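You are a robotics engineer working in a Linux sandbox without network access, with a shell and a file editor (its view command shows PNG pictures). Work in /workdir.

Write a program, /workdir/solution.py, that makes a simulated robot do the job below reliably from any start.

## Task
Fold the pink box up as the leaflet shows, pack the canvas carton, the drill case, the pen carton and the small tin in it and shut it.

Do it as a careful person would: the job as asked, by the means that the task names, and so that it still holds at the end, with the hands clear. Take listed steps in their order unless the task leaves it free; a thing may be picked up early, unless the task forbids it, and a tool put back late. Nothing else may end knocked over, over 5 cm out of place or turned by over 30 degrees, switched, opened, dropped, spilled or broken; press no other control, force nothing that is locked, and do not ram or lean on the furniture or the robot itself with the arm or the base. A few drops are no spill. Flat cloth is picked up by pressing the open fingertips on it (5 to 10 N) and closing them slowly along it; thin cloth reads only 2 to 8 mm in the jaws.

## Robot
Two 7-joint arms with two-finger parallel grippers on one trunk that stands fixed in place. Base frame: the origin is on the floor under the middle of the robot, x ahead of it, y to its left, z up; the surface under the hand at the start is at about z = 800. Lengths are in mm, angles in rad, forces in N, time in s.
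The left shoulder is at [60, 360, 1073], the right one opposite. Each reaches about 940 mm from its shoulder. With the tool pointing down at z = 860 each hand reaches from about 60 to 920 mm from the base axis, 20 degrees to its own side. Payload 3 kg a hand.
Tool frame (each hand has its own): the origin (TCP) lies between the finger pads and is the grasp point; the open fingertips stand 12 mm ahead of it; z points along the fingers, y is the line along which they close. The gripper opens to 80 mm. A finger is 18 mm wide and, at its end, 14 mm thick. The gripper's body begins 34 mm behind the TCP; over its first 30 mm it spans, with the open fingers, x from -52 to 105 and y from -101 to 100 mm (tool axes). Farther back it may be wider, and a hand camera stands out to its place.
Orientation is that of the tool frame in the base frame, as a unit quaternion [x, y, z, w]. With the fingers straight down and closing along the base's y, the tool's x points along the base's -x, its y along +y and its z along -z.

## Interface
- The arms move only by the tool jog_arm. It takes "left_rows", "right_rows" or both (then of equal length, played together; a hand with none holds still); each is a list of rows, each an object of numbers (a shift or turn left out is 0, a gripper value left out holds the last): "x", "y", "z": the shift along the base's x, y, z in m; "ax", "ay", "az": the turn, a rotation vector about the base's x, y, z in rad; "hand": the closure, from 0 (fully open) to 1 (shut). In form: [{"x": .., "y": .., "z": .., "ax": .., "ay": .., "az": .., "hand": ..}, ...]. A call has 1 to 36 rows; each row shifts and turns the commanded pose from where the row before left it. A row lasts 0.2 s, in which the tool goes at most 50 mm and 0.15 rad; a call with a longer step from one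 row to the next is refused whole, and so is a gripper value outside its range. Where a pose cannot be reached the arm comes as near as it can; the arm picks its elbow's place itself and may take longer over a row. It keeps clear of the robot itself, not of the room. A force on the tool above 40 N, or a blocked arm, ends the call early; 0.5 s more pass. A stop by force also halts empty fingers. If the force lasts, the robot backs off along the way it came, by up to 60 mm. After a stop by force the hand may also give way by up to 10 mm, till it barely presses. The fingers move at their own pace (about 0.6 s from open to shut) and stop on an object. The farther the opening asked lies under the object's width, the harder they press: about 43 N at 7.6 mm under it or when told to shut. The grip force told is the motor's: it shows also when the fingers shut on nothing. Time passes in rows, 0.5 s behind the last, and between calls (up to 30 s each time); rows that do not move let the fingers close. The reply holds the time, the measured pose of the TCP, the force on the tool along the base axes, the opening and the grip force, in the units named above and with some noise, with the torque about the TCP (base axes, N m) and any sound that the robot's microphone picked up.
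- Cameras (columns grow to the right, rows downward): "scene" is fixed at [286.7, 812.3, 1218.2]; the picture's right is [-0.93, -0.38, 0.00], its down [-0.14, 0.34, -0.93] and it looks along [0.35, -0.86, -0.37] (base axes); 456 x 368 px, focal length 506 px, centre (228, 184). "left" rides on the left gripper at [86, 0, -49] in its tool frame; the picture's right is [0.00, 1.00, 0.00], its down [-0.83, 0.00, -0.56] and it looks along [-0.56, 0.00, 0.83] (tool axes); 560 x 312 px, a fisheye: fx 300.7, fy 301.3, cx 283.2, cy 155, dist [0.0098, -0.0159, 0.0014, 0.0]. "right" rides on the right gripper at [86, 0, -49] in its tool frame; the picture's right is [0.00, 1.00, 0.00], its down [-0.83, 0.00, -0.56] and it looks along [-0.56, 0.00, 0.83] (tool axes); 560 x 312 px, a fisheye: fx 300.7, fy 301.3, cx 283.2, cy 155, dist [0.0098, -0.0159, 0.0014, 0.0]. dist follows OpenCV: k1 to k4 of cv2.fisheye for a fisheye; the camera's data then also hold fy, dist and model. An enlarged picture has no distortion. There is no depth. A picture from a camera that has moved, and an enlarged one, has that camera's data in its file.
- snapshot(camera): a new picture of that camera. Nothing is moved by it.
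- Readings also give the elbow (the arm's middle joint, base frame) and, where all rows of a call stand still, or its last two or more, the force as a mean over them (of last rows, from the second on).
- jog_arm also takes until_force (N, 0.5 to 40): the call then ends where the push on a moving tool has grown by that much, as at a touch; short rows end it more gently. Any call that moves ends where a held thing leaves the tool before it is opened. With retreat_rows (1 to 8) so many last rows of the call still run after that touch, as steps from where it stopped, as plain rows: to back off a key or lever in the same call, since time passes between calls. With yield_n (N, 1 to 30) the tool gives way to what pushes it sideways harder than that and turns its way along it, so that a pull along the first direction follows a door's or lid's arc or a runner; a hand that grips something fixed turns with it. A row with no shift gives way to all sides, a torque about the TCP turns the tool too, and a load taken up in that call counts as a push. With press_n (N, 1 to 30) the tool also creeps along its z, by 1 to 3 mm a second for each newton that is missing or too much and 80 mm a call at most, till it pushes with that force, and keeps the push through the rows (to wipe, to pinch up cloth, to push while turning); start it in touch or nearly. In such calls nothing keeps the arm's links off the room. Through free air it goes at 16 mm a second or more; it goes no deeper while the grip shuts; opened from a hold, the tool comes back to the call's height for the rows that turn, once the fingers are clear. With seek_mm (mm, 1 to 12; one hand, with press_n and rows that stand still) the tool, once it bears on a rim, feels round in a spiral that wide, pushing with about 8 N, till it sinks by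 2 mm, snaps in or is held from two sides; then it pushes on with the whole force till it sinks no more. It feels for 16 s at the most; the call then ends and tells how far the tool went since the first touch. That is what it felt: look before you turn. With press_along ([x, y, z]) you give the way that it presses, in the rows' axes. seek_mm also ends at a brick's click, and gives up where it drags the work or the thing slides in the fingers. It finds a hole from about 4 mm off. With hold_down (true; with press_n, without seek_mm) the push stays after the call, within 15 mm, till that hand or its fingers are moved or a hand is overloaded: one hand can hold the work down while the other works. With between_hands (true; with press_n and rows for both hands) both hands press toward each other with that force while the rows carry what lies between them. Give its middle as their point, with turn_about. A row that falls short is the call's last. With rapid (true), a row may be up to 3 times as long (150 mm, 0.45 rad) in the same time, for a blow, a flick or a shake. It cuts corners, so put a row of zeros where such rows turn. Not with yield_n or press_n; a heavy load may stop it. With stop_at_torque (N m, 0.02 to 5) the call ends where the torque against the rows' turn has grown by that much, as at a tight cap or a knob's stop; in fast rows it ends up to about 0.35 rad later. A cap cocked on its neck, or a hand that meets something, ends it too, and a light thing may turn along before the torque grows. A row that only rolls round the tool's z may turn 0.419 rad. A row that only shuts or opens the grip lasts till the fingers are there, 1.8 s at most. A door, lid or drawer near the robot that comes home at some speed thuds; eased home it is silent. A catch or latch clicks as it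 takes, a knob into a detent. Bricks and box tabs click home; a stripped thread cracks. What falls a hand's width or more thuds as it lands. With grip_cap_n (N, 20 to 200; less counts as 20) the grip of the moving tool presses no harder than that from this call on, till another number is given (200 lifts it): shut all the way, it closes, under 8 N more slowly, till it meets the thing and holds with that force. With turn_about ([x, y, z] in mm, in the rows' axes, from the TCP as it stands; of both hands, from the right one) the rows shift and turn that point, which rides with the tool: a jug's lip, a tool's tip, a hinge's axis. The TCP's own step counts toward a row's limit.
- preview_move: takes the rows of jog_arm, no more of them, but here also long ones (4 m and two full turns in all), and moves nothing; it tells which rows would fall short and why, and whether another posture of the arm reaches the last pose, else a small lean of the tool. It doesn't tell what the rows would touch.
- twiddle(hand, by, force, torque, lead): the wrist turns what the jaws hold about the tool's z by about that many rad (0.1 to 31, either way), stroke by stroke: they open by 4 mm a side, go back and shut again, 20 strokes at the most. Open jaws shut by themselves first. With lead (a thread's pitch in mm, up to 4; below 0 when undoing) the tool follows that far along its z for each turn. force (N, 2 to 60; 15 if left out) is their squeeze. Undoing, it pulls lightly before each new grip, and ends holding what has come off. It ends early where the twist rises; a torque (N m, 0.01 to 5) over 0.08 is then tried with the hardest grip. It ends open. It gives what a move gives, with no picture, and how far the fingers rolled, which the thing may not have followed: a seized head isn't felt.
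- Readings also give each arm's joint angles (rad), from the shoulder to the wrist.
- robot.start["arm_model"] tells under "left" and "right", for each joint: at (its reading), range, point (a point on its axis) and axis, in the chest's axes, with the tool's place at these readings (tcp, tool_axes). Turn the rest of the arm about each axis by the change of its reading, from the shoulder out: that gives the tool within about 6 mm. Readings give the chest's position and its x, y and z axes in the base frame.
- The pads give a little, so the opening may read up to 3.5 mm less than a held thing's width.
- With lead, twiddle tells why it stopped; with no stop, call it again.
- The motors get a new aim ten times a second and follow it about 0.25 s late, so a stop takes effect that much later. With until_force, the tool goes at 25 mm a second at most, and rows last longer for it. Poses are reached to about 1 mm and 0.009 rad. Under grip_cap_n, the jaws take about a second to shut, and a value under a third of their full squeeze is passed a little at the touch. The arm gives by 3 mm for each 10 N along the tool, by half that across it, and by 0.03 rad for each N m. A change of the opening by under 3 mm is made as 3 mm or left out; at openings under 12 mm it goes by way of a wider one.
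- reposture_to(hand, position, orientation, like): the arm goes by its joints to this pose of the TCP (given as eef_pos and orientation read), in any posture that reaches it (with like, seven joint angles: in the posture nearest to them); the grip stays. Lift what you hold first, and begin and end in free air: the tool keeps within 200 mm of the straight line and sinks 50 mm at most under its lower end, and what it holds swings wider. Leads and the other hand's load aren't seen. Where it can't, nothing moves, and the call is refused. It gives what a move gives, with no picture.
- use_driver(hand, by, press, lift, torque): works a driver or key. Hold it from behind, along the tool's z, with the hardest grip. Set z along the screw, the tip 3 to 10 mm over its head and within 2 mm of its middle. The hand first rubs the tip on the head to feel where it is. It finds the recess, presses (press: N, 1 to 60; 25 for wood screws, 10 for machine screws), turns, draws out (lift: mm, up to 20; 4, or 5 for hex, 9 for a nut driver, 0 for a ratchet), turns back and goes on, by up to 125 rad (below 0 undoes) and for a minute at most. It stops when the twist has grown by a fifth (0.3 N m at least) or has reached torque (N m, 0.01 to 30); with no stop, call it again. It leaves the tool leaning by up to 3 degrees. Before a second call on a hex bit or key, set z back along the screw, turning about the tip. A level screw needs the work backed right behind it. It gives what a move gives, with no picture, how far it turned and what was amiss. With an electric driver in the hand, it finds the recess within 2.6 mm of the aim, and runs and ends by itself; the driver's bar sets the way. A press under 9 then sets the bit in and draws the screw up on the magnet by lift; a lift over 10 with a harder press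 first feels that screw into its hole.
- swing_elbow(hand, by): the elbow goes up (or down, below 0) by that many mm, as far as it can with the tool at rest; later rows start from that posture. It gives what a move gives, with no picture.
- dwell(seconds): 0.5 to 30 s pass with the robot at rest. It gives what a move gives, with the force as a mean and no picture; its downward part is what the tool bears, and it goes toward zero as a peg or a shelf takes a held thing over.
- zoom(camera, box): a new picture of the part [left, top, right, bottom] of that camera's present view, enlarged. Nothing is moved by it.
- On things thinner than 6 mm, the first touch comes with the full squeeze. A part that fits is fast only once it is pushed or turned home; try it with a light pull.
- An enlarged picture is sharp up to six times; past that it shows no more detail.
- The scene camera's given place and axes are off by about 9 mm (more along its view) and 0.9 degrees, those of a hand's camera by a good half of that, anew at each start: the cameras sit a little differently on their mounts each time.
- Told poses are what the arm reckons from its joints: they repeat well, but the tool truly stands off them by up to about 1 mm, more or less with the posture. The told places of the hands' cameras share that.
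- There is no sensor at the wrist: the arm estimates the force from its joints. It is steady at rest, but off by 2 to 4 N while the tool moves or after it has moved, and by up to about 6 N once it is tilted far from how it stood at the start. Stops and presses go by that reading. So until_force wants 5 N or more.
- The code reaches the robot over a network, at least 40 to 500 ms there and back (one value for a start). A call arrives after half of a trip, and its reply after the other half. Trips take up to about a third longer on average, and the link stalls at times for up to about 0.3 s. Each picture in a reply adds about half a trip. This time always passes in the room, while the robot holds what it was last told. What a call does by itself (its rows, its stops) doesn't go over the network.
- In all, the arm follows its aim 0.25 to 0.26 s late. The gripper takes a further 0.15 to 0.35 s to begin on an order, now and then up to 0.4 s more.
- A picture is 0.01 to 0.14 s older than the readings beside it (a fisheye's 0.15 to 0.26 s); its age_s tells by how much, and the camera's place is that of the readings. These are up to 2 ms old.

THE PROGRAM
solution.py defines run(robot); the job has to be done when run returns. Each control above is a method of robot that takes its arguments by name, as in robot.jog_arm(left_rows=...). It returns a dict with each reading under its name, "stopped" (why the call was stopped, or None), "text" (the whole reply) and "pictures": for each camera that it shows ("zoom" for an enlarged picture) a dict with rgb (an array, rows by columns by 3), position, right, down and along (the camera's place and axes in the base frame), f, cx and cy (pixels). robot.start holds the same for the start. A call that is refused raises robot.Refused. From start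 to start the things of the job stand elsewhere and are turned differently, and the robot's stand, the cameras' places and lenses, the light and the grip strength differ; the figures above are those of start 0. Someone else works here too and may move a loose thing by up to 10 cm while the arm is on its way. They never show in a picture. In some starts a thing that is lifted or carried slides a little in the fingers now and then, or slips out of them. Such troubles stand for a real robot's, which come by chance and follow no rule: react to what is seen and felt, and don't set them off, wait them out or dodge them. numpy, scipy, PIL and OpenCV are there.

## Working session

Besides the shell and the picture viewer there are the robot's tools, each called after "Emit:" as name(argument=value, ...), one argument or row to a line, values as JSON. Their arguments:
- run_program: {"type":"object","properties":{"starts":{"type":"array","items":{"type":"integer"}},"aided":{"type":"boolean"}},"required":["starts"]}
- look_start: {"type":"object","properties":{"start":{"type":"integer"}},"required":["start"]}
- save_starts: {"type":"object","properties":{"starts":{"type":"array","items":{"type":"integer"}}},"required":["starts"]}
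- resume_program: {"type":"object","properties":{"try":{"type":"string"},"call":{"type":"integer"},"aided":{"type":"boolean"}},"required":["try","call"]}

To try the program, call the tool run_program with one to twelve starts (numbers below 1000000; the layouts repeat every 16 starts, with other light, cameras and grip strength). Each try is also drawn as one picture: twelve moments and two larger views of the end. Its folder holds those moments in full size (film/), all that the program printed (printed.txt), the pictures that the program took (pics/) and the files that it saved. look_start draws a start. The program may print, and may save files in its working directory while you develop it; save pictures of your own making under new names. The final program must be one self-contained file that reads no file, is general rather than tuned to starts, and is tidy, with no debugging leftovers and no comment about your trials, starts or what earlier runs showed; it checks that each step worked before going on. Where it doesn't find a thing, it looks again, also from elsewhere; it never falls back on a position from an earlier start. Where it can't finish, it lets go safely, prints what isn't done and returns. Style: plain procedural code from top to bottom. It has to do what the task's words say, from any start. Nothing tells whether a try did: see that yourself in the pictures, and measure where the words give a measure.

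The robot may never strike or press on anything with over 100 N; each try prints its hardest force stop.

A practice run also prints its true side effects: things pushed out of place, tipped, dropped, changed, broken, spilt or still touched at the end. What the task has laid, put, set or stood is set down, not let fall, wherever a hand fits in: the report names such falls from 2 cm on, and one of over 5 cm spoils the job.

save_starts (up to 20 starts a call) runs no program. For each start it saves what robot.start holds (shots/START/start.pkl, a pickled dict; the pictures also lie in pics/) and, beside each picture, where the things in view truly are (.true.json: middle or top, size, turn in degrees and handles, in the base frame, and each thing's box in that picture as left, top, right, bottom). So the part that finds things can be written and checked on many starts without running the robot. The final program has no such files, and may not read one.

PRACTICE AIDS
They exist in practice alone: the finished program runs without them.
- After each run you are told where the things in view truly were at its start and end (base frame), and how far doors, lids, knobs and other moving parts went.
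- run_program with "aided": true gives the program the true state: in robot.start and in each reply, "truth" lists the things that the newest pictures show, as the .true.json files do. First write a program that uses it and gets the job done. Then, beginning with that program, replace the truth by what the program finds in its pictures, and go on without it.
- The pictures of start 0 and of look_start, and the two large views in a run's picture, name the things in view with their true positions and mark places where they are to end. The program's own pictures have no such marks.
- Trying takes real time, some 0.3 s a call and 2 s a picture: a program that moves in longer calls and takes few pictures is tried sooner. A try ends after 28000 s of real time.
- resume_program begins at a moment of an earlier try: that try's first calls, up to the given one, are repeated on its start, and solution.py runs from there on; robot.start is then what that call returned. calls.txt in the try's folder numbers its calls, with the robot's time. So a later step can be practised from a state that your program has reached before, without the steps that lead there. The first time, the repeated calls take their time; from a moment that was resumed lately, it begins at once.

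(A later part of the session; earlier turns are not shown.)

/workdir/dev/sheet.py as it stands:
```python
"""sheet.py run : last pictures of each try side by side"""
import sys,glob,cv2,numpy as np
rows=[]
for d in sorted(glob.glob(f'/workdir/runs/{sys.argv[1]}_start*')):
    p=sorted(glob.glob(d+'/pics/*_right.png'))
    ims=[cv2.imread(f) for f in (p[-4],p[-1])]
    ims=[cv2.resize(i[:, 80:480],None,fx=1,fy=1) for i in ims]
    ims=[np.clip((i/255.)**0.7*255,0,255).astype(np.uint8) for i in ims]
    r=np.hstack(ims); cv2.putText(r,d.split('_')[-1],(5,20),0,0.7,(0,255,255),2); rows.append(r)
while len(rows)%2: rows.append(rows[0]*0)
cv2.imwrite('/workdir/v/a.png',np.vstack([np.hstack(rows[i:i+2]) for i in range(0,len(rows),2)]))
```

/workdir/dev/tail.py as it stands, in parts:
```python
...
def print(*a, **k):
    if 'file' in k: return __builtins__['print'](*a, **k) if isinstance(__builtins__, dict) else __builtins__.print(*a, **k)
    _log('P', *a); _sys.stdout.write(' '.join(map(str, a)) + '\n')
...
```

View /workdir/v/a.png

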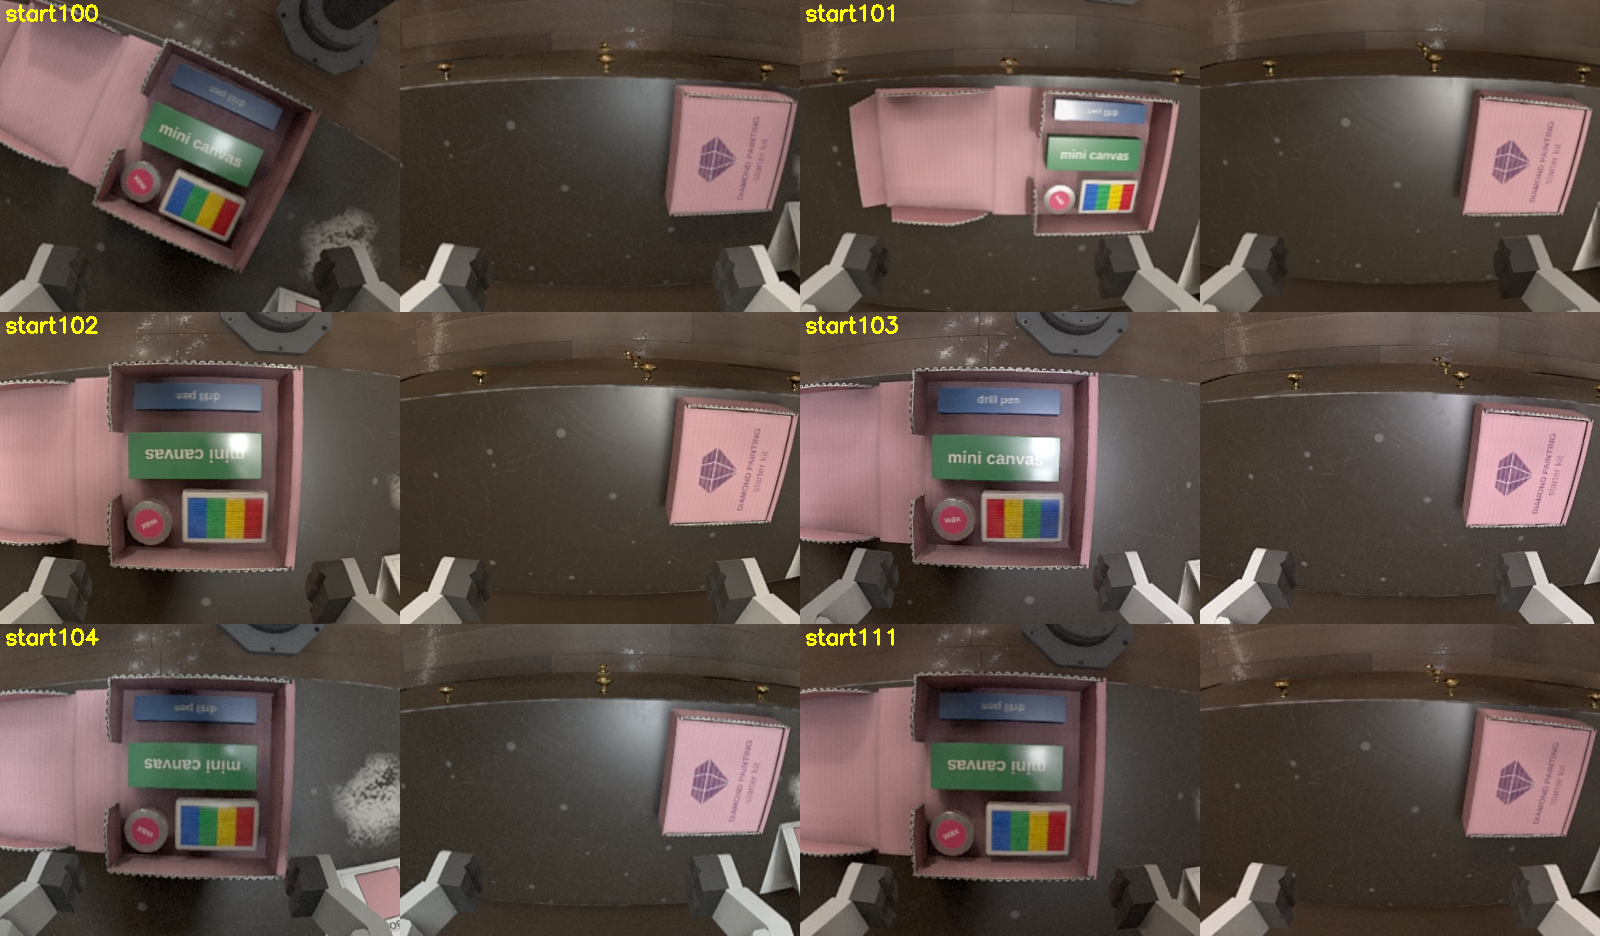

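Emit:
run_program(
  starts=[105,106,107,108,109],
  aided=false,
)

```text
start 105: the program ran to its end; ended at 809 s after 463 calls; force stops 0; side effects: none; picture: runs/063_start105/film.png
truly, at the start (base frame, mm): pink box middle [748.0, -290.0, 801.0], turned 164.0 degrees; canvas carton middle [675.0, 334.0, 810.0], turned 64.0 degrees; pink box inside top [748.0, -292.0, 803.0], turned 164.0 degrees; drill case middle [607.0, 35.0, 810.0], turned -55.0 degrees; pen carton middle [671.0, 164.0, 809.0], turned -59.0 degrees; small tin middle [649.0, -76.0, 809.0], turned 2.0 degrees; pink box right side middle [635.0, -257.0, 801.0], turned to 0.0 degrees (shut 90.0, open 0.0); leaflet middle [844.0, 140.0, 933.0], turned -90.0 degrees; pink box right back ear middle [604.0, -365.0, 801.0], turned to 0.0 degrees (shut 90.0, open 0.0); pink box right front ear middle [666.0, -149.0, 801.0], turned to -0.0 degrees (shut 90.0, open 0.0); pink box right lid wing middle [582.0, -476.0, 801.0], turned to 0.0 degrees (shut 90.0, open 0.0); pink box back wall middle [717.0, -399.0, 801.0], turned to -0.0 degrees (shut 90.0, open 0.0); pink box front wall middle [780.0, -181.0, 801.0], turned to -0.0 degrees (shut 90.0, open 0.0); pink box wall top middle [788.0, -153.0, 801.0], turned to -0.0 degrees (shut 90.0, open 0.0); pink box inner wall middle [796.0, -124.0, 801.0], turned to -0.0 degrees (shut 90.0, open 0.0); pink box lid middle [687.0, -503.0, 801.0], turned to 0.0 degrees (shut 90.0, open 0.0)
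truly, at the end (base frame, mm): canvas carton middle [627.0, -273.0, 813.0], turned 89.0 degrees; pink box right back ear middle [573.0, -349.0, 828.0], turned to 89.5 degrees (shut 90.0, open 0.0); pink box back wall middle [636.0, -354.0, 828.0], turned to 87.7 degrees (shut 90.0, open 0.0); pink box right lid wing middle [549.0, -269.0, 835.0], turned to 89.6 degrees (shut 90.0, open 0.0); pink box right side middle [544.0, -266.0, 828.0], turned to 89.2 degrees (shut 90.0, open 0.0); pink box lid middle [636.0, -273.0, 855.0], turned to 91.7 degrees (shut 90.0, open 0.0); pink box wall top middle [636.0, -182.0, 855.0], turned to 89.4 degrees (shut 90.0, open 0.0); pink box left side middle [728.0, -266.0, 828.0], turned to 89.2 degrees (shut 90.0, open 0.0)
truly, parts that move: pink box right side turns from 90 (shut) to 0 (open) degrees: 0 at the start, 0 to 129.4 on the way, 89.2 at the end; pink box right back ear turns from 90 (shut) to 0 (open) degrees: 0 at the start, 0 to 172 on the way, 89.5 at the end; pink box right front ear turns from 90 (shut) to 0 (open) degrees: -0 at the start, -0 to 172 on the way, 89.6 at the end; pink box right lid wing turns from 90 (shut) to 0 (open) degrees: 0 at the start, 0 to 172 on the way, 89.6 at the end; pink box back wall turns from 90 (shut) to 0 (open) degrees: -0 at the start, -2.2 to 90.5 on the way, 87.7 at the end; pink box front wall turns from 90 (shut) to 0 (open) degrees: -0 at the start, -0.3 to 90.5 on the way, 89.5 at the end; pink box wall top turns from 90 (shut) to 0 (open) degrees: -0 at the start, -0.3 to 99 on the way, 89.4 at the end; pink box inner wall turns from 90 (shut) to 0 (open) degrees: -0 at the start, -0.2 to 112.3 on the way, 89.8 at the end
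The box is folded, packed and shut.

start 106: the program ran to its end; ended at 775 s after 433 calls; force stops 0; side effects: none; picture: runs/063_start106/film.png
truly, at the start (base frame, mm): pink box middle [669.0, -291.0, 801.0], turned 174.0 degrees; canvas carton middle [578.0, 303.0, 810.0], turned -166.0 degrees; pink box inside top [669.0, -293.0, 803.0], turned 174.0 degrees; drill case middle [604.0, -19.0, 810.0], turned 5.0 degrees; pen carton middle [578.0, 126.0, 809.0], turned -68.0 degrees; small tin middle [508.0, -63.0, 809.0], turned -57.0 degrees; pink box right side middle [551.0, -280.0, 801.0], turned to 0.0 degrees (shut 90.0, open 0.0); leaflet middle [776.0, 133.0, 933.0], turned -89.0 degrees; pink box right front ear middle [562.0, -168.0, 801.0], turned to -0.0 degrees (shut 90.0, open 0.0); pink box right back ear middle [540.0, -392.0, 801.0], turned to 0.0 degrees (shut 90.0, open 0.0); pink box front wall middle [680.0, -178.0, 801.0], turned to -0.0 degrees (shut 90.0, open 0.0); pink box back wall middle [658.0, -404.0, 801.0], turned to -0.0 degrees (shut 90.0, open 0.0); pink box wall top middle [683.0, -149.0, 801.0], turned to -0.0 degrees (shut 90.0, open 0.0); pink box inner wall middle [685.0, -119.0, 801.0], turned to -0.0 degrees (shut 90.0, open 0.0); pink box right lid wing middle [540.0, -504.0, 801.0], turned to 0.0 degrees (shut 90.0, open 0.0); pink box lid middle [647.0, -511.0, 801.0], turned to 0.0 degrees (shut 90.0, open 0.0)
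truly, at the end (base frame, mm): canvas carton middle [578.0, -274.0, 813.0], turned -91.0 degrees; pink box back wall middle [585.0, -354.0, 828.0], turned to 87.7 degrees (shut 90.0, open 0.0); pink box right lid wing middle [500.0, -269.0, 834.0], turned to 91.3 degrees (shut 90.0, open 0.0); pink box lid middle [586.0, -274.0, 855.0], turned to 91.9 degrees (shut 90.0, open 0.0); pink box right side middle [495.0, -265.0, 828.0], turned to 89.6 degrees (shut 90.0, open 0.0); pink box left side middle [678.0, -268.0, 828.0], turned to 89.2 degrees (shut 90.0, open 0.0); pink box wall top middle [588.0, -183.0, 855.0], turned to 88.7 degrees (shut 90.0, open 0.0); pink box inner wall middle [588.0, -187.0, 829.0], turned to 90.5 degrees (shut 90.0, open 0.0); pink box front wall middle [588.0, -180.0, 828.0], turned to 89.5 degrees (shut 90.0, open 0.0)
truly, parts that move: pink box right side turns from 90 (shut) to 0 (open) degrees: 0 at the start, 0 to 128.4 on the way, 89.6 at the end; pink box right front ear turns from 90 (shut) to 0 (open) degrees: -0 at the start, -0 to 172 on the way, 89.6 at the end; pink box right back ear turns from 90 (shut) to 0 (open) degrees: 0 at the start, 0 to 172 on the way, 89.5 at the end; pink box front wall turns from 90 (shut) to 0 (open) degrees: -0 at the start, -0.3 to 90.5 on the way, 89.5 at the end; pink box back wall turns from 90 (shut) to 0 (open) degrees: -0 at the start, -1.9 to 90.5 on the way, 87.7 at the end; pink box wall top turns from 90 (shut) to 0 (open) degrees: -0 at the start, -0.3 to 99.1 on the way, 88.7 at the end; pink box inner wall turns from 90 (shut) to 0 (open) degrees: -0 at the start, -0.2 to 109.6 on the way, 90.5 at the end; pink box right lid wing turns from 90 (shut) to 0 (open) degrees: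 0 at the start, 0 to 172 on the way, 91.3 at the end
pack the small tin: the fingers have missed the small tin
The box is folded, packed and shut.

start 107: the program ran to its end; ended at 670 s after 387 calls; force stops 0; side effects: none; picture: runs/063_start107/film.png
truly, at the start (base frame, mm): pink box middle [734.0, -336.0, 801.0], turned 171.0 degrees; canvas carton middle [545.0, 248.0, 810.0], turned 107.0 degrees; pink box inside top [734.0, -337.0, 803.0], turned 171.0 degrees; drill case middle [601.0, -94.0, 810.0], turned -124.0 degrees; pen carton middle [607.0, 36.0, 809.0], turned -5.0 degrees; small tin middle [617.0, 119.0, 809.0], turned -156.0 degrees; pink box right side middle [618.0, -318.0, 801.0], turned to 0.0 degrees (shut 90.0, open 0.0); pink box right back ear middle [601.0, -429.0, 801.0], turned to 0.0 degrees (shut 90.0, open 0.0); pink box right front ear middle [635.0, -206.0, 801.0], turned to -0.0 degrees (shut 90.0, open 0.0); pink box back wall middle [717.0, -448.0, 801.0], turned to -0.0 degrees (shut 90.0, open 0.0); pink box front wall middle [752.0, -224.0, 801.0], turned to -0.0 degrees (shut 90.0, open 0.0); pink box right lid wing middle [594.0, -541.0, 801.0], turned to 0.0 degrees (shut 90.0, open 0.0); pink box wall top middle [756.0, -194.0, 801.0], turned to -0.0 degrees (shut 90.0, open 0.0); pink box inner wall middle [761.0, -165.0, 801.0], turned to -0.0 degrees (shut 90.0, open 0.0); leaflet middle [788.0, 117.0, 933.0], turned -90.0 degrees; pink box lid middle [701.0, -554.0, 801.0], turned to 0.0 degrees (shut 90.0, open 0.0)
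truly, at the end (base frame, mm): pink box middle [584.0, -304.0, 801.0], turned 180.0 degrees; canvas carton middle [575.0, -311.0, 813.0], turned 90.0 degrees; pink box inside top [584.0, -305.0, 803.0], turned 180.0 degrees; drill case middle [636.0, -281.0, 813.0], turned -90.0 degrees; pen carton middle [519.0, -309.0, 812.0], turned 90.0 degrees; small tin middle [643.0, -356.0, 812.0], turned -99.0 degrees; pink box right back ear middle [522.0, -387.0, 828.0], turned to 89.5 degrees (shut 90.0, open 0.0); pink box back wall middle [584.0, -391.0, 828.0], turned to 88.1 degrees (shut 90.0, open 0.0); pink box right lid wing middle [498.0, -306.0, 835.0], turned to 91.2 degrees (shut 90.0, open 0.0); pink box lid middle [584.0, -310.0, 856.0], turned to 91.2 degrees (shut 90.0, open 0.0); pink box right side middle [493.0, -303.0, 828.0], turned to 89.9 degrees (shut 90.0, open 0.0); pink box left back ear middle [646.0, -387.0, 828.0], turned to 89.5 degrees (shut 90.0, open 0.0); pink box left lid wing middle [671.0, -307.0, 835.0], turned to 89.5 degrees (shut 90.0, open 0.0); pink box wall top middle [585.0, -220.0, 855.0], turned to 86.4 degrees (shut 90.0, open 0.0); pink box right front ear middle [522.0, -220.0, 828.0], turned to 89.6 degrees (shut 90.0, open 0.0); pink box left side middle [676.0, -304.0, 828.0], turned to 89.2 degrees (shut 90.0, open 0.0)
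truly, parts that move: pink box right side turns from 90 (shut) to 0 (open) degrees: 0 at the start, 0 to 128.7 on the way, 89.9 at the end; pink box right back ear turns from 90 (shut) to 0 (open) degrees: 0 at the start, 0 to 172 on the way, 89.5 at the end; pink box right front ear turns from 90 (shut) to 0 (open) degrees: -0 at the start, -0 to 171.6 on the way, 89.6 at the end; pink box back wall turns from 90 (shut) to 0 (open) degrees: -0 at the start, -1.9 to 90.5 on the way, 88.1 at the end; pink box front wall turns from 90 (shut) to 0 (open) degrees: -0 at the start, -0.3 to 90.5 on the way, 89.5 at the end; pink box right lid wing turns from 90 (shut) to 0 (open) degrees: 0 at the start, 0 to 172 on the way, 91.2 at the end; pink box wall top turns from 90 (shut) to 0 (open) degrees: -0 at the start, -0.3 to 99 on the way, 86.4 at the end; pink box inner wall turns from 90 (shut) to 0 (open) degrees: -0 at the start, -0.1 to 110.2 on the way, 92.8 at the end
The box is folded, packed and shut.

start 108: the program ran to its end; ended at 866 s after 403 calls; force stops 0; side effects: none; picture: runs/063_start108/film.png
truly, at the start (base frame, mm): pink box middle [722.0, -386.0, 801.0], turned 161.0 degrees; canvas carton middle [631.0, 98.0, 810.0], turned -94.0 degrees; pink box inside top [722.0, -388.0, 803.0], turned 161.0 degrees; drill case middle [602.0, -116.0, 810.0], turned 44.0 degrees; pen carton middle [546.0, 186.0, 809.0], turned 119.0 degrees; small tin middle [549.0, 16.0, 809.0], turned -154.0 degrees; leaflet middle [794.0, 40.0, 933.0], turned -90.0 degrees; pink box right side middle [611.0, -347.0, 801.0], turned to 0.0 degrees (shut 90.0, open 0.0); pink box right back ear middle [574.0, -453.0, 801.0], turned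 to 0.0 degrees (shut 90.0, open 0.0); pink box right front ear middle [648.0, -241.0, 801.0], turned to -0.0 degrees (shut 90.0, open 0.0); pink box right lid wing middle [546.0, -563.0, 801.0], turned to 0.0 degrees (shut 90.0, open 0.0); pink box back wall middle [685.0, -493.0, 801.0], turned to -0.0 degrees (shut 90.0, open 0.0); pink box front wall middle [760.0, -279.0, 801.0], turned to -0.0 degrees (shut 90.0, open 0.0); pink box lid middle [649.0, -595.0, 801.0], turned to 0.0 degrees (shut 90.0, open 0.0); pink box wall top middle [770.0, -251.0, 801.0], turned to -0.0 degrees (shut 90.0, open 0.0)
truly, at the end (base frame, mm): pink box middle [583.0, -326.0, 801.0], turned 179.0 degrees; canvas carton middle [573.0, -333.0, 813.0], turned -91.0 degrees; pink box inside top [583.0, -328.0, 803.0], turned 179.0 degrees; drill case middle [634.0, -302.0, 813.0], turned 89.0 degrees; pen carton middle [514.0, -328.0, 812.0], turned -90.0 degrees; small tin middle [641.0, -379.0, 812.0], turned -98.0 degrees; pink box right back ear middle [520.0, -409.0, 828.0], turned to 89.5 degrees (shut 90.0, open 0.0); pink box back wall middle [582.0, -414.0, 828.0], turned to 87.5 degrees (shut 90.0, open 0.0); pink box right lid wing middle [497.0, -328.0, 837.0], turned to 92.3 degrees (shut 90.0, open 0.0); pink box lid middle [583.0, -333.0, 857.0], turned to 90.7 degrees (shut 90.0, open 0.0); pink box right side middle [492.0, -325.0, 828.0], turned to 90.0 degrees (shut 90.0, open 0.0); pink box left back ear middle [645.0, -410.0, 828.0], turned to 89.5 degrees (shut 90.0, open 0.0); pink box wall top middle [584.0, -242.0, 855.0], turned to 87.5 degrees (shut 90.0, open 0.0); pink box left lid wing middle [669.0, -330.0, 836.0], turned to 92.2 degrees (shut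 90.0, open 0.0); pink box right front ear middle [522.0, -242.0, 828.0], turned to 89.6 degrees (shut 90.0, open 0.0); pink box lid flap middle [584.0, -251.0, 837.0], turned to 88.8 degrees (shut 90.0, open 0.0)
truly, parts that move: pink box right side turns from 90 (shut) to 0 (open) degrees: 0 at the start, 0 to 129.6 on the way, 90 at the end; pink box right back ear turns from 90 (shut) to 0 (open) degrees: 0 at the start, 0 to 171.9 on the way, 89.5 at the end; pink box right front ear turns from 90 (shut) to 0 (open) degrees: -0 at the start, -0 to 171.7 on the way, 89.6 at the end; pink box right lid wing turns from 90 (shut) to 0 (open) degrees: 0 at the start, 0 to 172 on the way, 92.3 at the end; pink box back wall turns from 90 (shut) to 0 (open) degrees: -0 at the start, -2 to 90.5 on the way, 87.5 at the end; pink box front wall turns from 90 (shut) to 0 (open) degrees: -0 at the start, -0.4 to 90.5 on the way, 89.5 at the end; pink box lid turns from 90 (shut) to 0 (open) degrees: 0 at the start, -1.4 to 90.7 on the way, 90.7 at the end; pink box wall top turns from 90 (shut) to 0 (open) degrees: -0 at the start, -0.1 to 98 on the way, 87.5 at the end
The box is folded, packed and shut.

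start 109: the program ran to its end; ended at 798 s after 488 calls; force stops 0; side effects: none; picture: runs/063_start109/film.png
truly, at the start (base frame, mm): pink box middle [660.0, -290.0, 801.0], turned -174.0 degrees; canvas carton middle [636.0, 262.0, 810.0], turned 89.0 degrees; pink box inside top [660.0, -291.0, 803.0], turned -174.0 degrees; drill case middle [639.0, -19.0, 810.0], turned -80.0 degrees; pen carton middle [564.0, 200.0, 809.0], turned 103.0 degrees; small tin middle [653.0, 150.0, 809.0], turned 172.0 degrees; pink box right side middle [542.0, -302.0, 801.0], turned to 0.0 degrees (shut 90.0, open 0.0); pink box right front ear middle [531.0, -190.0, 801.0], turned to -0.0 degrees (shut 90.0, open 0.0); leaflet middle [845.0, 136.0, 933.0], turned -88.0 degrees; pink box front wall middle [648.0, -177.0, 801.0], turned to -0.0 degrees (shut 90.0, open 0.0); pink box right back ear middle [554.0, -414.0, 801.0], turned to 0.0 degrees (shut 90.0, open 0.0); pink box wall top middle [645.0, -147.0, 801.0], turned to -0.0 degrees (shut 90.0, open 0.0); pink box inner wall middle [642.0, -118.0, 801.0], turned to -0.0 degrees (shut 90.0, open 0.0); pink box back wall middle [672.0, -402.0, 801.0], turned to -0.0 degrees (shut 90.0, open 0.0); pink box left side middle [777.0, -277.0, 801.0], turned to 0.0 degrees (shut 90.0, open 0.0); pink box left front ear middle [765.0, -165.0, 801.0], turned to -0.0 degrees (shut 90.0, open 0.0)
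truly, at the end (base frame, mm): pink box middle [616.0, -366.0, 801.0], turned -176.0 degrees; canvas carton middle [608.0, -369.0, 813.0], turned -87.0 degrees; pink box inside top [616.0, -368.0, 803.0], turned -176.0 degrees; drill case middle [669.0, -327.0, 813.0], turned -86.0 degrees; pen carton middle [550.0, -372.0, 812.0], turned 93.0 degrees; small tin middle [678.0, -392.0, 812.0], turned -119.0 degrees; pink box right lid wing middle [542.0, -564.0, 871.0], turned to 91.3 degrees (shut 90.0, open 0.0); pink box lid flap middle [633.0, -636.0, 926.0], turned to 39.2 degrees (shut 90.0, open 0.0); pink box right back ear middle [559.0, -454.0, 828.0], turned to 88.2 degrees (shut 90.0, open 0.0); pink box lid middle [629.0, -569.0, 853.0], turned to 38.9 degrees (shut 90.0, open 0.0); pink box right side middle [524.0, -372.0, 828.0], turned to 90.0 degrees (shut 90.0, open 0.0); pink box back wall middle [623.0, -479.0, 801.0], turned to -0.0 degrees (shut 90.0, open 0.0); pink box left lid wing middle [714.0, -553.0, 871.0], turned to 91.8 degrees (shut 90.0, open 0.0); pink box left back ear middle [690.0, -462.0, 828.0], turned to 52.9 degrees (shut 90.0, open 0.0); pink box wall top middle [610.0, -283.0, 855.0], turned to 89.6 degrees (shut 90.0, open 0.0); pink box inner wall middle [610.0, -286.0, 828.0], turned to 89.6 degrees (shut 90.0, open 0.0)
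truly, parts that move: pink box right side turns from 90 (shut) to 0 (open) degrees: 0 at the start, 0 to 128.7 on the way, 90 at the end; pink box right front ear turns from 90 (shut) to 0 (open) degrees: -0 at the start, -0 to 172 on the way, 89.6 at the end; pink box front wall turns from 90 (shut) to 0 (open) degrees: -0 at the start, -0.4 to 90.5 on the way, 89.5 at the end; pink box right back ear turns from 90 (shut) to 0 (open) degrees: 0 at the start, 0 to 172 on the way, 88.2 at the end; pink box wall top turns from 90 (shut) to 0 (open) degrees: -0 at the start, -0.3 to 99.1 on the way, 89.6 at the end; pink box inner wall turns from 90 (shut) to 0 (open) degrees: -0 at the start, -0.2 to 109.2 on the way, 89.6 at the end; pink box back wall turns from 90 (shut) to 0 (open) degrees: -0 at the start, -2.3 to 1.4 on the way, -0 at the end; pink box left side turns from 90 (shut) to 0 (open) degrees: 0 at the start, 0 to 128 on the way, 89.1 at the end
pack the small tin: the fingers have missed the small tin
shut the lid: the lid does not stay raised
shut the lid: the lid does not stay raised
shut the lid: the lid does not stay raised
Stopped: could not shut the lid.  Not done: shut the lid.
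```

```bash
cd /workdir; ls runs/063_start109/pics | grep png | tr '\n' ' '; python dev/sheet.py 063; cp v/a.png v/b.png; python - <<'EOF'
import glob,cv2,numpy as np
p=sorted(glob.glob('/workdir/runs/063_start109/pics/*.png'))
p=[f for f in p if int(f.split('/')[-1][:3])>140]
print(len(p))
def sheet(p,out):
    ims=[]
    for f in p:
        i=cv2.imread(f); i=np.clip((i/255.)**0.7*255,0,255).astype(np.uint8)[:,80:480].copy()
        cv2.putText(i,f.split('/')[-1][:-4],(5,20),0,0.6,(0,255,255),2); ims.append(i)
    while len(ims)%4: ims.append(ims[0]*0)
    cv2.imwrite(out,np.vstack([np.hstack(ims[i:i+4]) for i in range(0,len(ims),4)]))
sheet(p[:16],'/workdir/v/a.png'); sheet(p[16:36],'/workdir/v/c.png'); sheet(p[36:] or p[-1:],'/workdir/v/d.png')
EOF
```

```text
000_left.png 000_right.png 000_scene.png 003_right.png 010_right.png 012_right.png 015_right.png 017_right.png 020_right.png 022_right.png 031_right.png 039_right.png 048_right.png 057_right.png 065_right.png 074_right.png 076_right.png 080_left.png 082_left.png 086_right.png 100_right.png 113_right.png 124_right.png 137_left.png 144_left.png 156_right.png 164_right.png 174_right.png 224_right.png 226_right.png 236_right.png 248_right.png 260_right.png 262_right.png 270_right.png 282_right.png 284_right.png 293_right.png 302_right.png 310_right.png 313_right.png 315_right.png 317_right.png 336_right.png 338_right.png 340_right.png 359_right.png 361_right.png 365_left.png 374_right.png 376_right.png 378_right.png 380_right.png 382_right.png 401_right.png 403_right.png 407_left.png 421_right.png 423_right.png 436_right.png 438_right.png 443_right.png 456_right.png 466_right.png 474_right.png 486_right.png 496_right.png 504_right.png 517_right.png 526_right.png 534_right.png 47
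```

View /workdir/v/a.png

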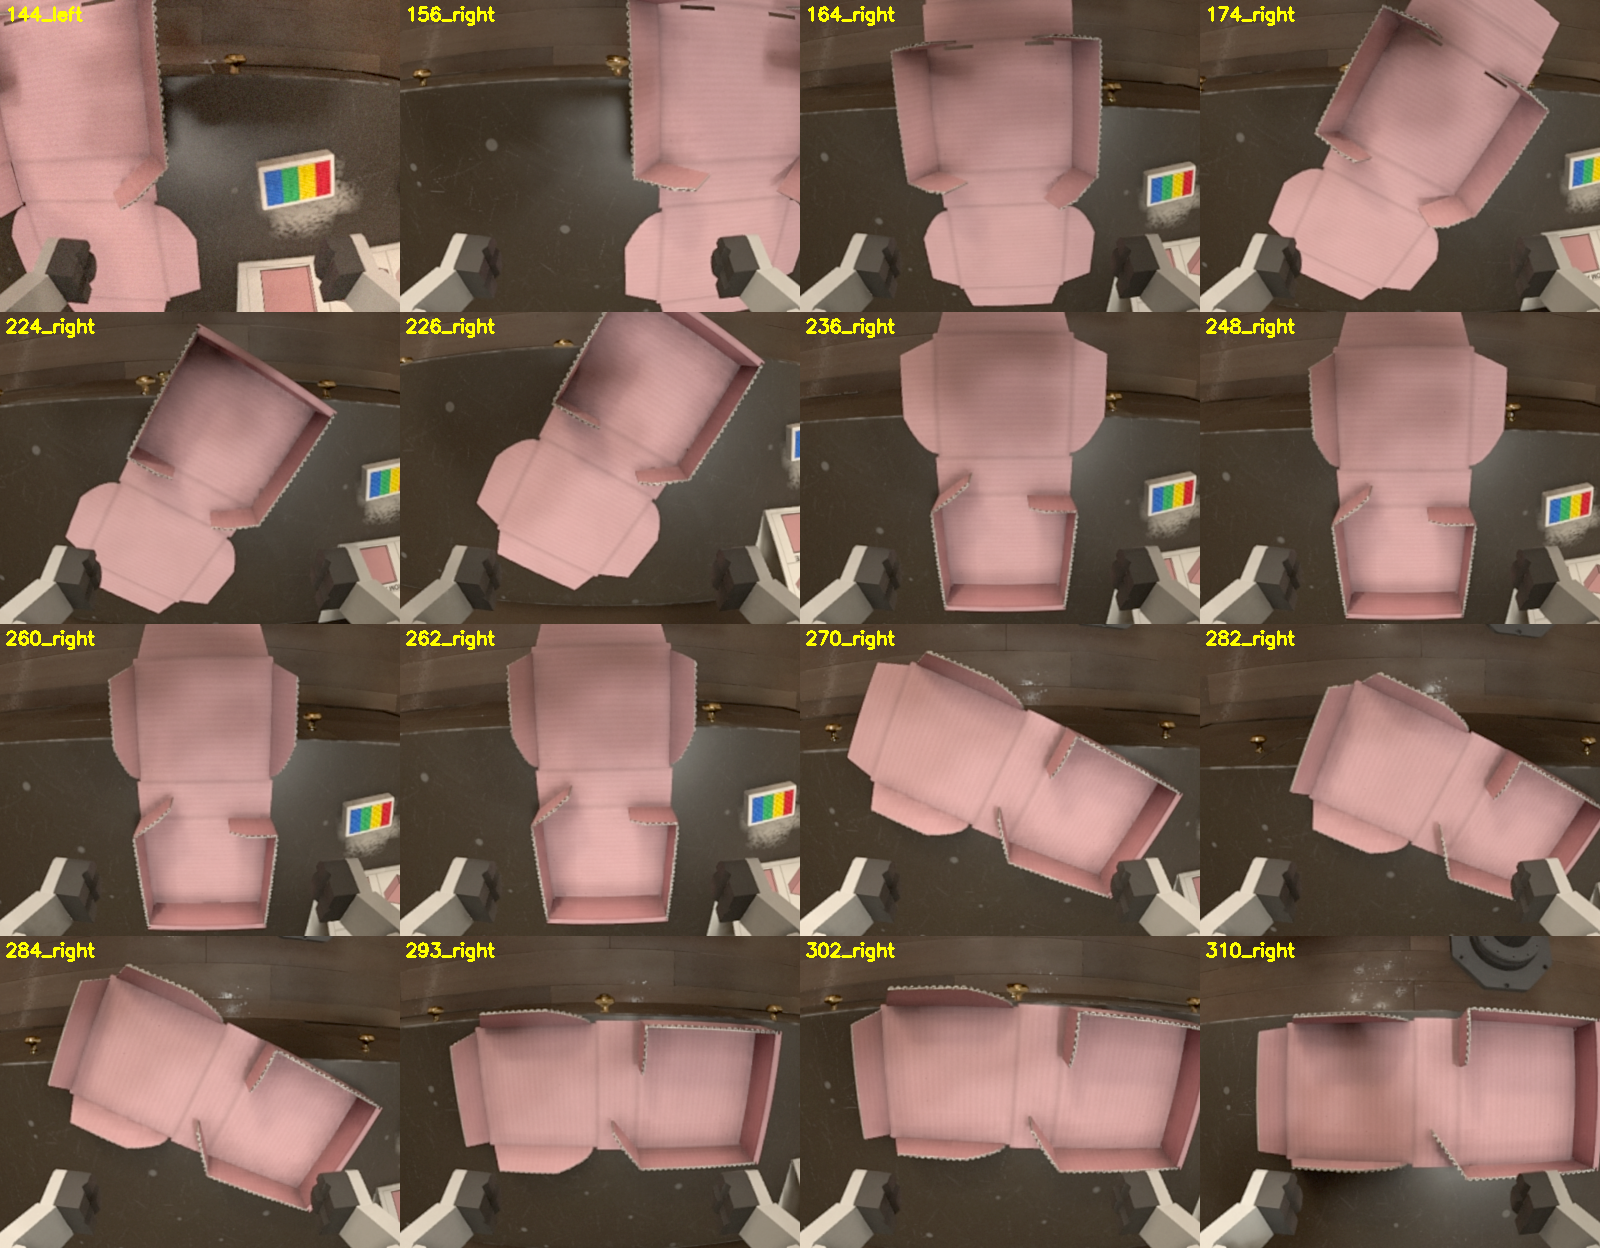

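```bash
cd /workdir && cat dev/tail.py; cat dev/lg.sh dev/sm.sh; sed -n 118,150p runs/063_start109/calls.txt
```

```text
# ======================= DEV TAIL =======================
import pickle as _pk, traceback as _tb, glob as _gl, sys as _sys
np.set_printoptions(precision=1, suppress=True, linewidth=200)
_D = SimpleNamespace(n=0, T={}, pics=[], last={})
def _log(*a):
    with open('log.txt', 'a') as f: print(*a, file=f)
_TN = {'left side': 'left wall', 'right side': 'right wall', 'left lid wing': 'left wing', 'right lid wing': 'right wing', 'lid flap': 'flap'}
def _ab(n): return {'front wall': 'FW', 'back wall': 'BW', 'left wing': 'lwg', 'right wing': 'rwg', 'flap': 'flap', 'lid': 'lid'}.get(n, ''.join(w[0] for w in n.split()))
def _wrapcall(robot, name):
    f = getattr(robot, name)
    def g(**k):
        r = f(**k); _D.n += 1
        if r.get('truth') and r.get('pictures'):
            _D.last = {_TN.get(t['name'].replace('pink box ', ''), t['name'].replace('pink box ', '')): t for t in r['truth']}; _D.T.update(_D.last)
        if name in ('jog_arm', 'reposture_to', 'swing_elbow'):
            fr = _sys._getframe(1); who = []
            while fr and len(who) < 2:
                if fr.f_code.co_name not in ('move', 'shift', 'set_jaws', 'g', '<lambda>', 'attempt'): who.append(fr.f_code.co_name)
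                fr = fr.f_back
            extra = [l[:150] for l in r['text'].split('\n') if not l.startswith(('time_s', 'left_', 'right_', 'chest', 'left joints', 'right joints', 'stops so far')) and l.strip()]
            s = ''
            for h in HANDS:
                if h + '_rows' in k or k.get('hand') == h:
                    p = np.array(r[h + '_eef_pos']); s += f" {h[0]} {in_box(p) if hasattr(S, 'box') else p} F {np.array(r[h + '_wrist_force'])} w {r[h + '_gripper_width']} J [{' '.join('%.2f' % q for q in r[h + '_joint angles'])}]"
            _log('!' if extra else '#', _D.n, '<'.join(who), s, *extra)
        return r
    return g
class _R: pass
_take = take_picture
def take_picture(hand):
    pic = _take(hand); _D.pics.append(dict(n=_D.n, pic=pic, truth=_D.last, mount={h: S.mount[h].copy() for h in HANDS}, box=dict(getattr(S, 'box', {})), table=S.table)); return pic
_find_box = find_box
def find_box(pic, guesses, unknown):
    st, cover = _find_box(pic, guesses, unknown); _D.pics[-1].update(args=(guesses, unknown), result=dict(st))
    s = f"@ {_D.n} {pic['hand'][0]} box {st['x']:.1f},{st['y']:.1f},{st['yaw']:.1f} cov {cover:.2f}"
    t = _D.last.get('pink box')
    if t: s += f" err {st['x'] - t['centre'][0]:.1f},{st['y'] - t['centre'][1]:.1f},{wrap(st['yaw'] - t['yaw'] - 180):.1f}"
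    for n in PANELS:
        if n != 'floor' and (n in unknown or (n in _D.last and abs(_D.last[n]['now'] - st[n]) > 4)):
            s += f" {_ab(n)}={st[n]:.0f}" + (f"({_D.last[n]['now']:.0f})" if n in _D.last else '')
    _log(s); return st, cover
_find_item = find_item
def find_item(pic, name, near, reach, z=0., least=0.48):
    r = _find_item(pic, name, near, reach, z, least); t = _D.last.get(name)
    _log('i', _D.n, pic['hand'][0], name, '-' if r is None else f"{r['x']:.0f},{r['y']:.0f},{r['yaw']:.0f} s {r['score']:.2f}",
         '' if not t else f"truth {t['centre']}" if r is None else f"err {r['x'] - t['centre'][0]:.1f},{r['y'] - t['centre'][1]:.1f},{wrap(r['yaw'] - t['yaw'], 180):.0f} z {t['centre'][2]} tilt {t['tilt']}")
    return r
def print(*a, **k):
    if 'file' in k: return __builtins__['print'](*a, **k) if isinstance(__builtins__, dict) else __builtins__.print(*a, **k)
    _log('P', *a); _sys.stdout.write(' '.join(map(str, a)) + '\n')
def _stage(i, what, step):
    def f():
        if i == _FIRST and _STATE:
            d = _pk.load(open(_gl.glob(f'/workdir/runs/{_STATE}*/state{i}.pkl')[0], 'rb')); _D.n = d.pop('n'); vars(S).update(d)
        _pk.dump({'n': _D.n, **{k: v for k, v in vars(S).items() if k not in ('robot',)}}, open(f'state{i}.pkl', 'wb'))
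        _log('==', i, what, 'call', _D.n); step()
        if i == 0: _log('S', 'table', round(S.table, 1), 'edge', round(S.edge), 'leaflet', np.array(S.leaflet), 'lane', round(S.lane), S.mount['right'])
    return what, f
STEPS = [_stage(i, *s) for i, s in enumerate(STEPS)][_FIRST:_LAST + 1]
_run = run
def run(robot):
    r = _R(); r.start, r.Refused = robot.start, robot.Refused
    for n in ('jog_arm', 'snapshot', 'reposture_to', 'dwell', 'zoom', 'preview_move', 'swing_elbow'): setattr(r, n, _wrapcall(robot, n))
    try: _run(r)
    except Exception: _log(_tb.format_exc())
    _pk.dump({'n': _D.n, **{k: v for k, v in vars(S).items() if k not in ('robot',)}}, open(f'state{_LAST + 1}.pkl', 'wb'))
    _log('== end call', _D.n)
    for p in _D.pics: p['pic']['clear'] = p['pic']['clear'].astype(np.uint8)
    _pk.dump(_D.pics, open('pics.pkl', 'wb'))
#!/bin/bash
# lg.sh [glob] [grep pattern to drop]: print log of run(s)
for d in $(ls -d /workdir/runs/${1:-$(ls /workdir/runs | tail -1)}*); do echo "--- $d"; grep -vE "${2:-^#}" $d/log.txt | sed -E 's/ J \[[^]]*\]//g' | cut -c1-${W:-220}; done
#!/bin/bash
# sm.sh glob: short summary (prints, extra-text calls except benign, weak fits)
for d in $(ls -d /workdir/runs/$1*); do echo "--- $d $(grep '^==' $d/log.txt | sed -E 's/== ([0-9]+|end).* call /\1:/' | tr '\n' ' ')"; python3 - $d/log.txt <<'P'
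import sys,re
for l in open(sys.argv[1]):
    l=re.sub(r' J \[[^]]*\]','',l.rstrip())
    if l[:1] in '#=': continue
    if l[:1]=='@':
        m=re.search(r'cov (\S+)(?: err (\S+),(\S+),(\S+))?',l); e=[abs(float(x or 0)) for x in m.groups()]
        bad=any(abs(int(a)-int(b))>5 for a,b in re.findall(r'=(-?\d+)\((-?\d+)\)',l))
        if e[0]>.72 and max(e[1:3])<2.6 and e[3]<1.6 and not bad: continue
    if l[:1]=='i':
        m=re.search(r' s (\S+)(?: err (\S+),(\S+),(\S+))?',l)
        if m and float(m.group(1))>.6 and (m.group(2) is None or max(abs(float(m.group(2))),abs(float(m.group(3))))<3.5): continue
    if l[:1]=='!' and ('as was asked' in l and re.search('feel_table|set_down|drag_item',l) or l.endswith('heard: click, click')): continue
    if l[:1]=='P' and l.endswith('True'): continue
    print(l.replace('the commanded pose is now the measured one','').replace('(the readings are from after the stop)','').replace('out of reach, approached as far as the arm can','OOR')[:200])
P
done
118 182.4 s snapshot
119 184.2 s jog_arm
120 185.5 s jog_arm
121 187.1 s jog_arm
122 188.7 s jog_arm
123 190.0 s jog_arm
124 191.4 s jog_arm
125 192.5 s jog_arm
126 195.7 s jog_arm
127 197.8 s jog_arm
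128 199.4 s jog_arm
129 199.4 s snapshot
130 200.9 s jog_arm
131 202.2 s jog_arm
132 203.2 s jog_arm
133 206.7 s jog_arm
134 208.2 s reposture_to
135 209.9 s jog_arm
136 210.0 s snapshot
137 216.5 s jog_arm
138 217.9 s jog_arm
139 219.4 s jog_arm
140 222.6 s jog_arm
141 223.7 s jog_arm
142 225.1 s jog_arm
143 229.7 s jog_arm
144 229.7 s snapshot
145 231.6 s jog_arm
146 233.9 s reposture_to
147 238.4 s jog_arm
148 242.4 s reposture_to
149 244.0 s jog_arm
150 245.5 s jog_arm
```

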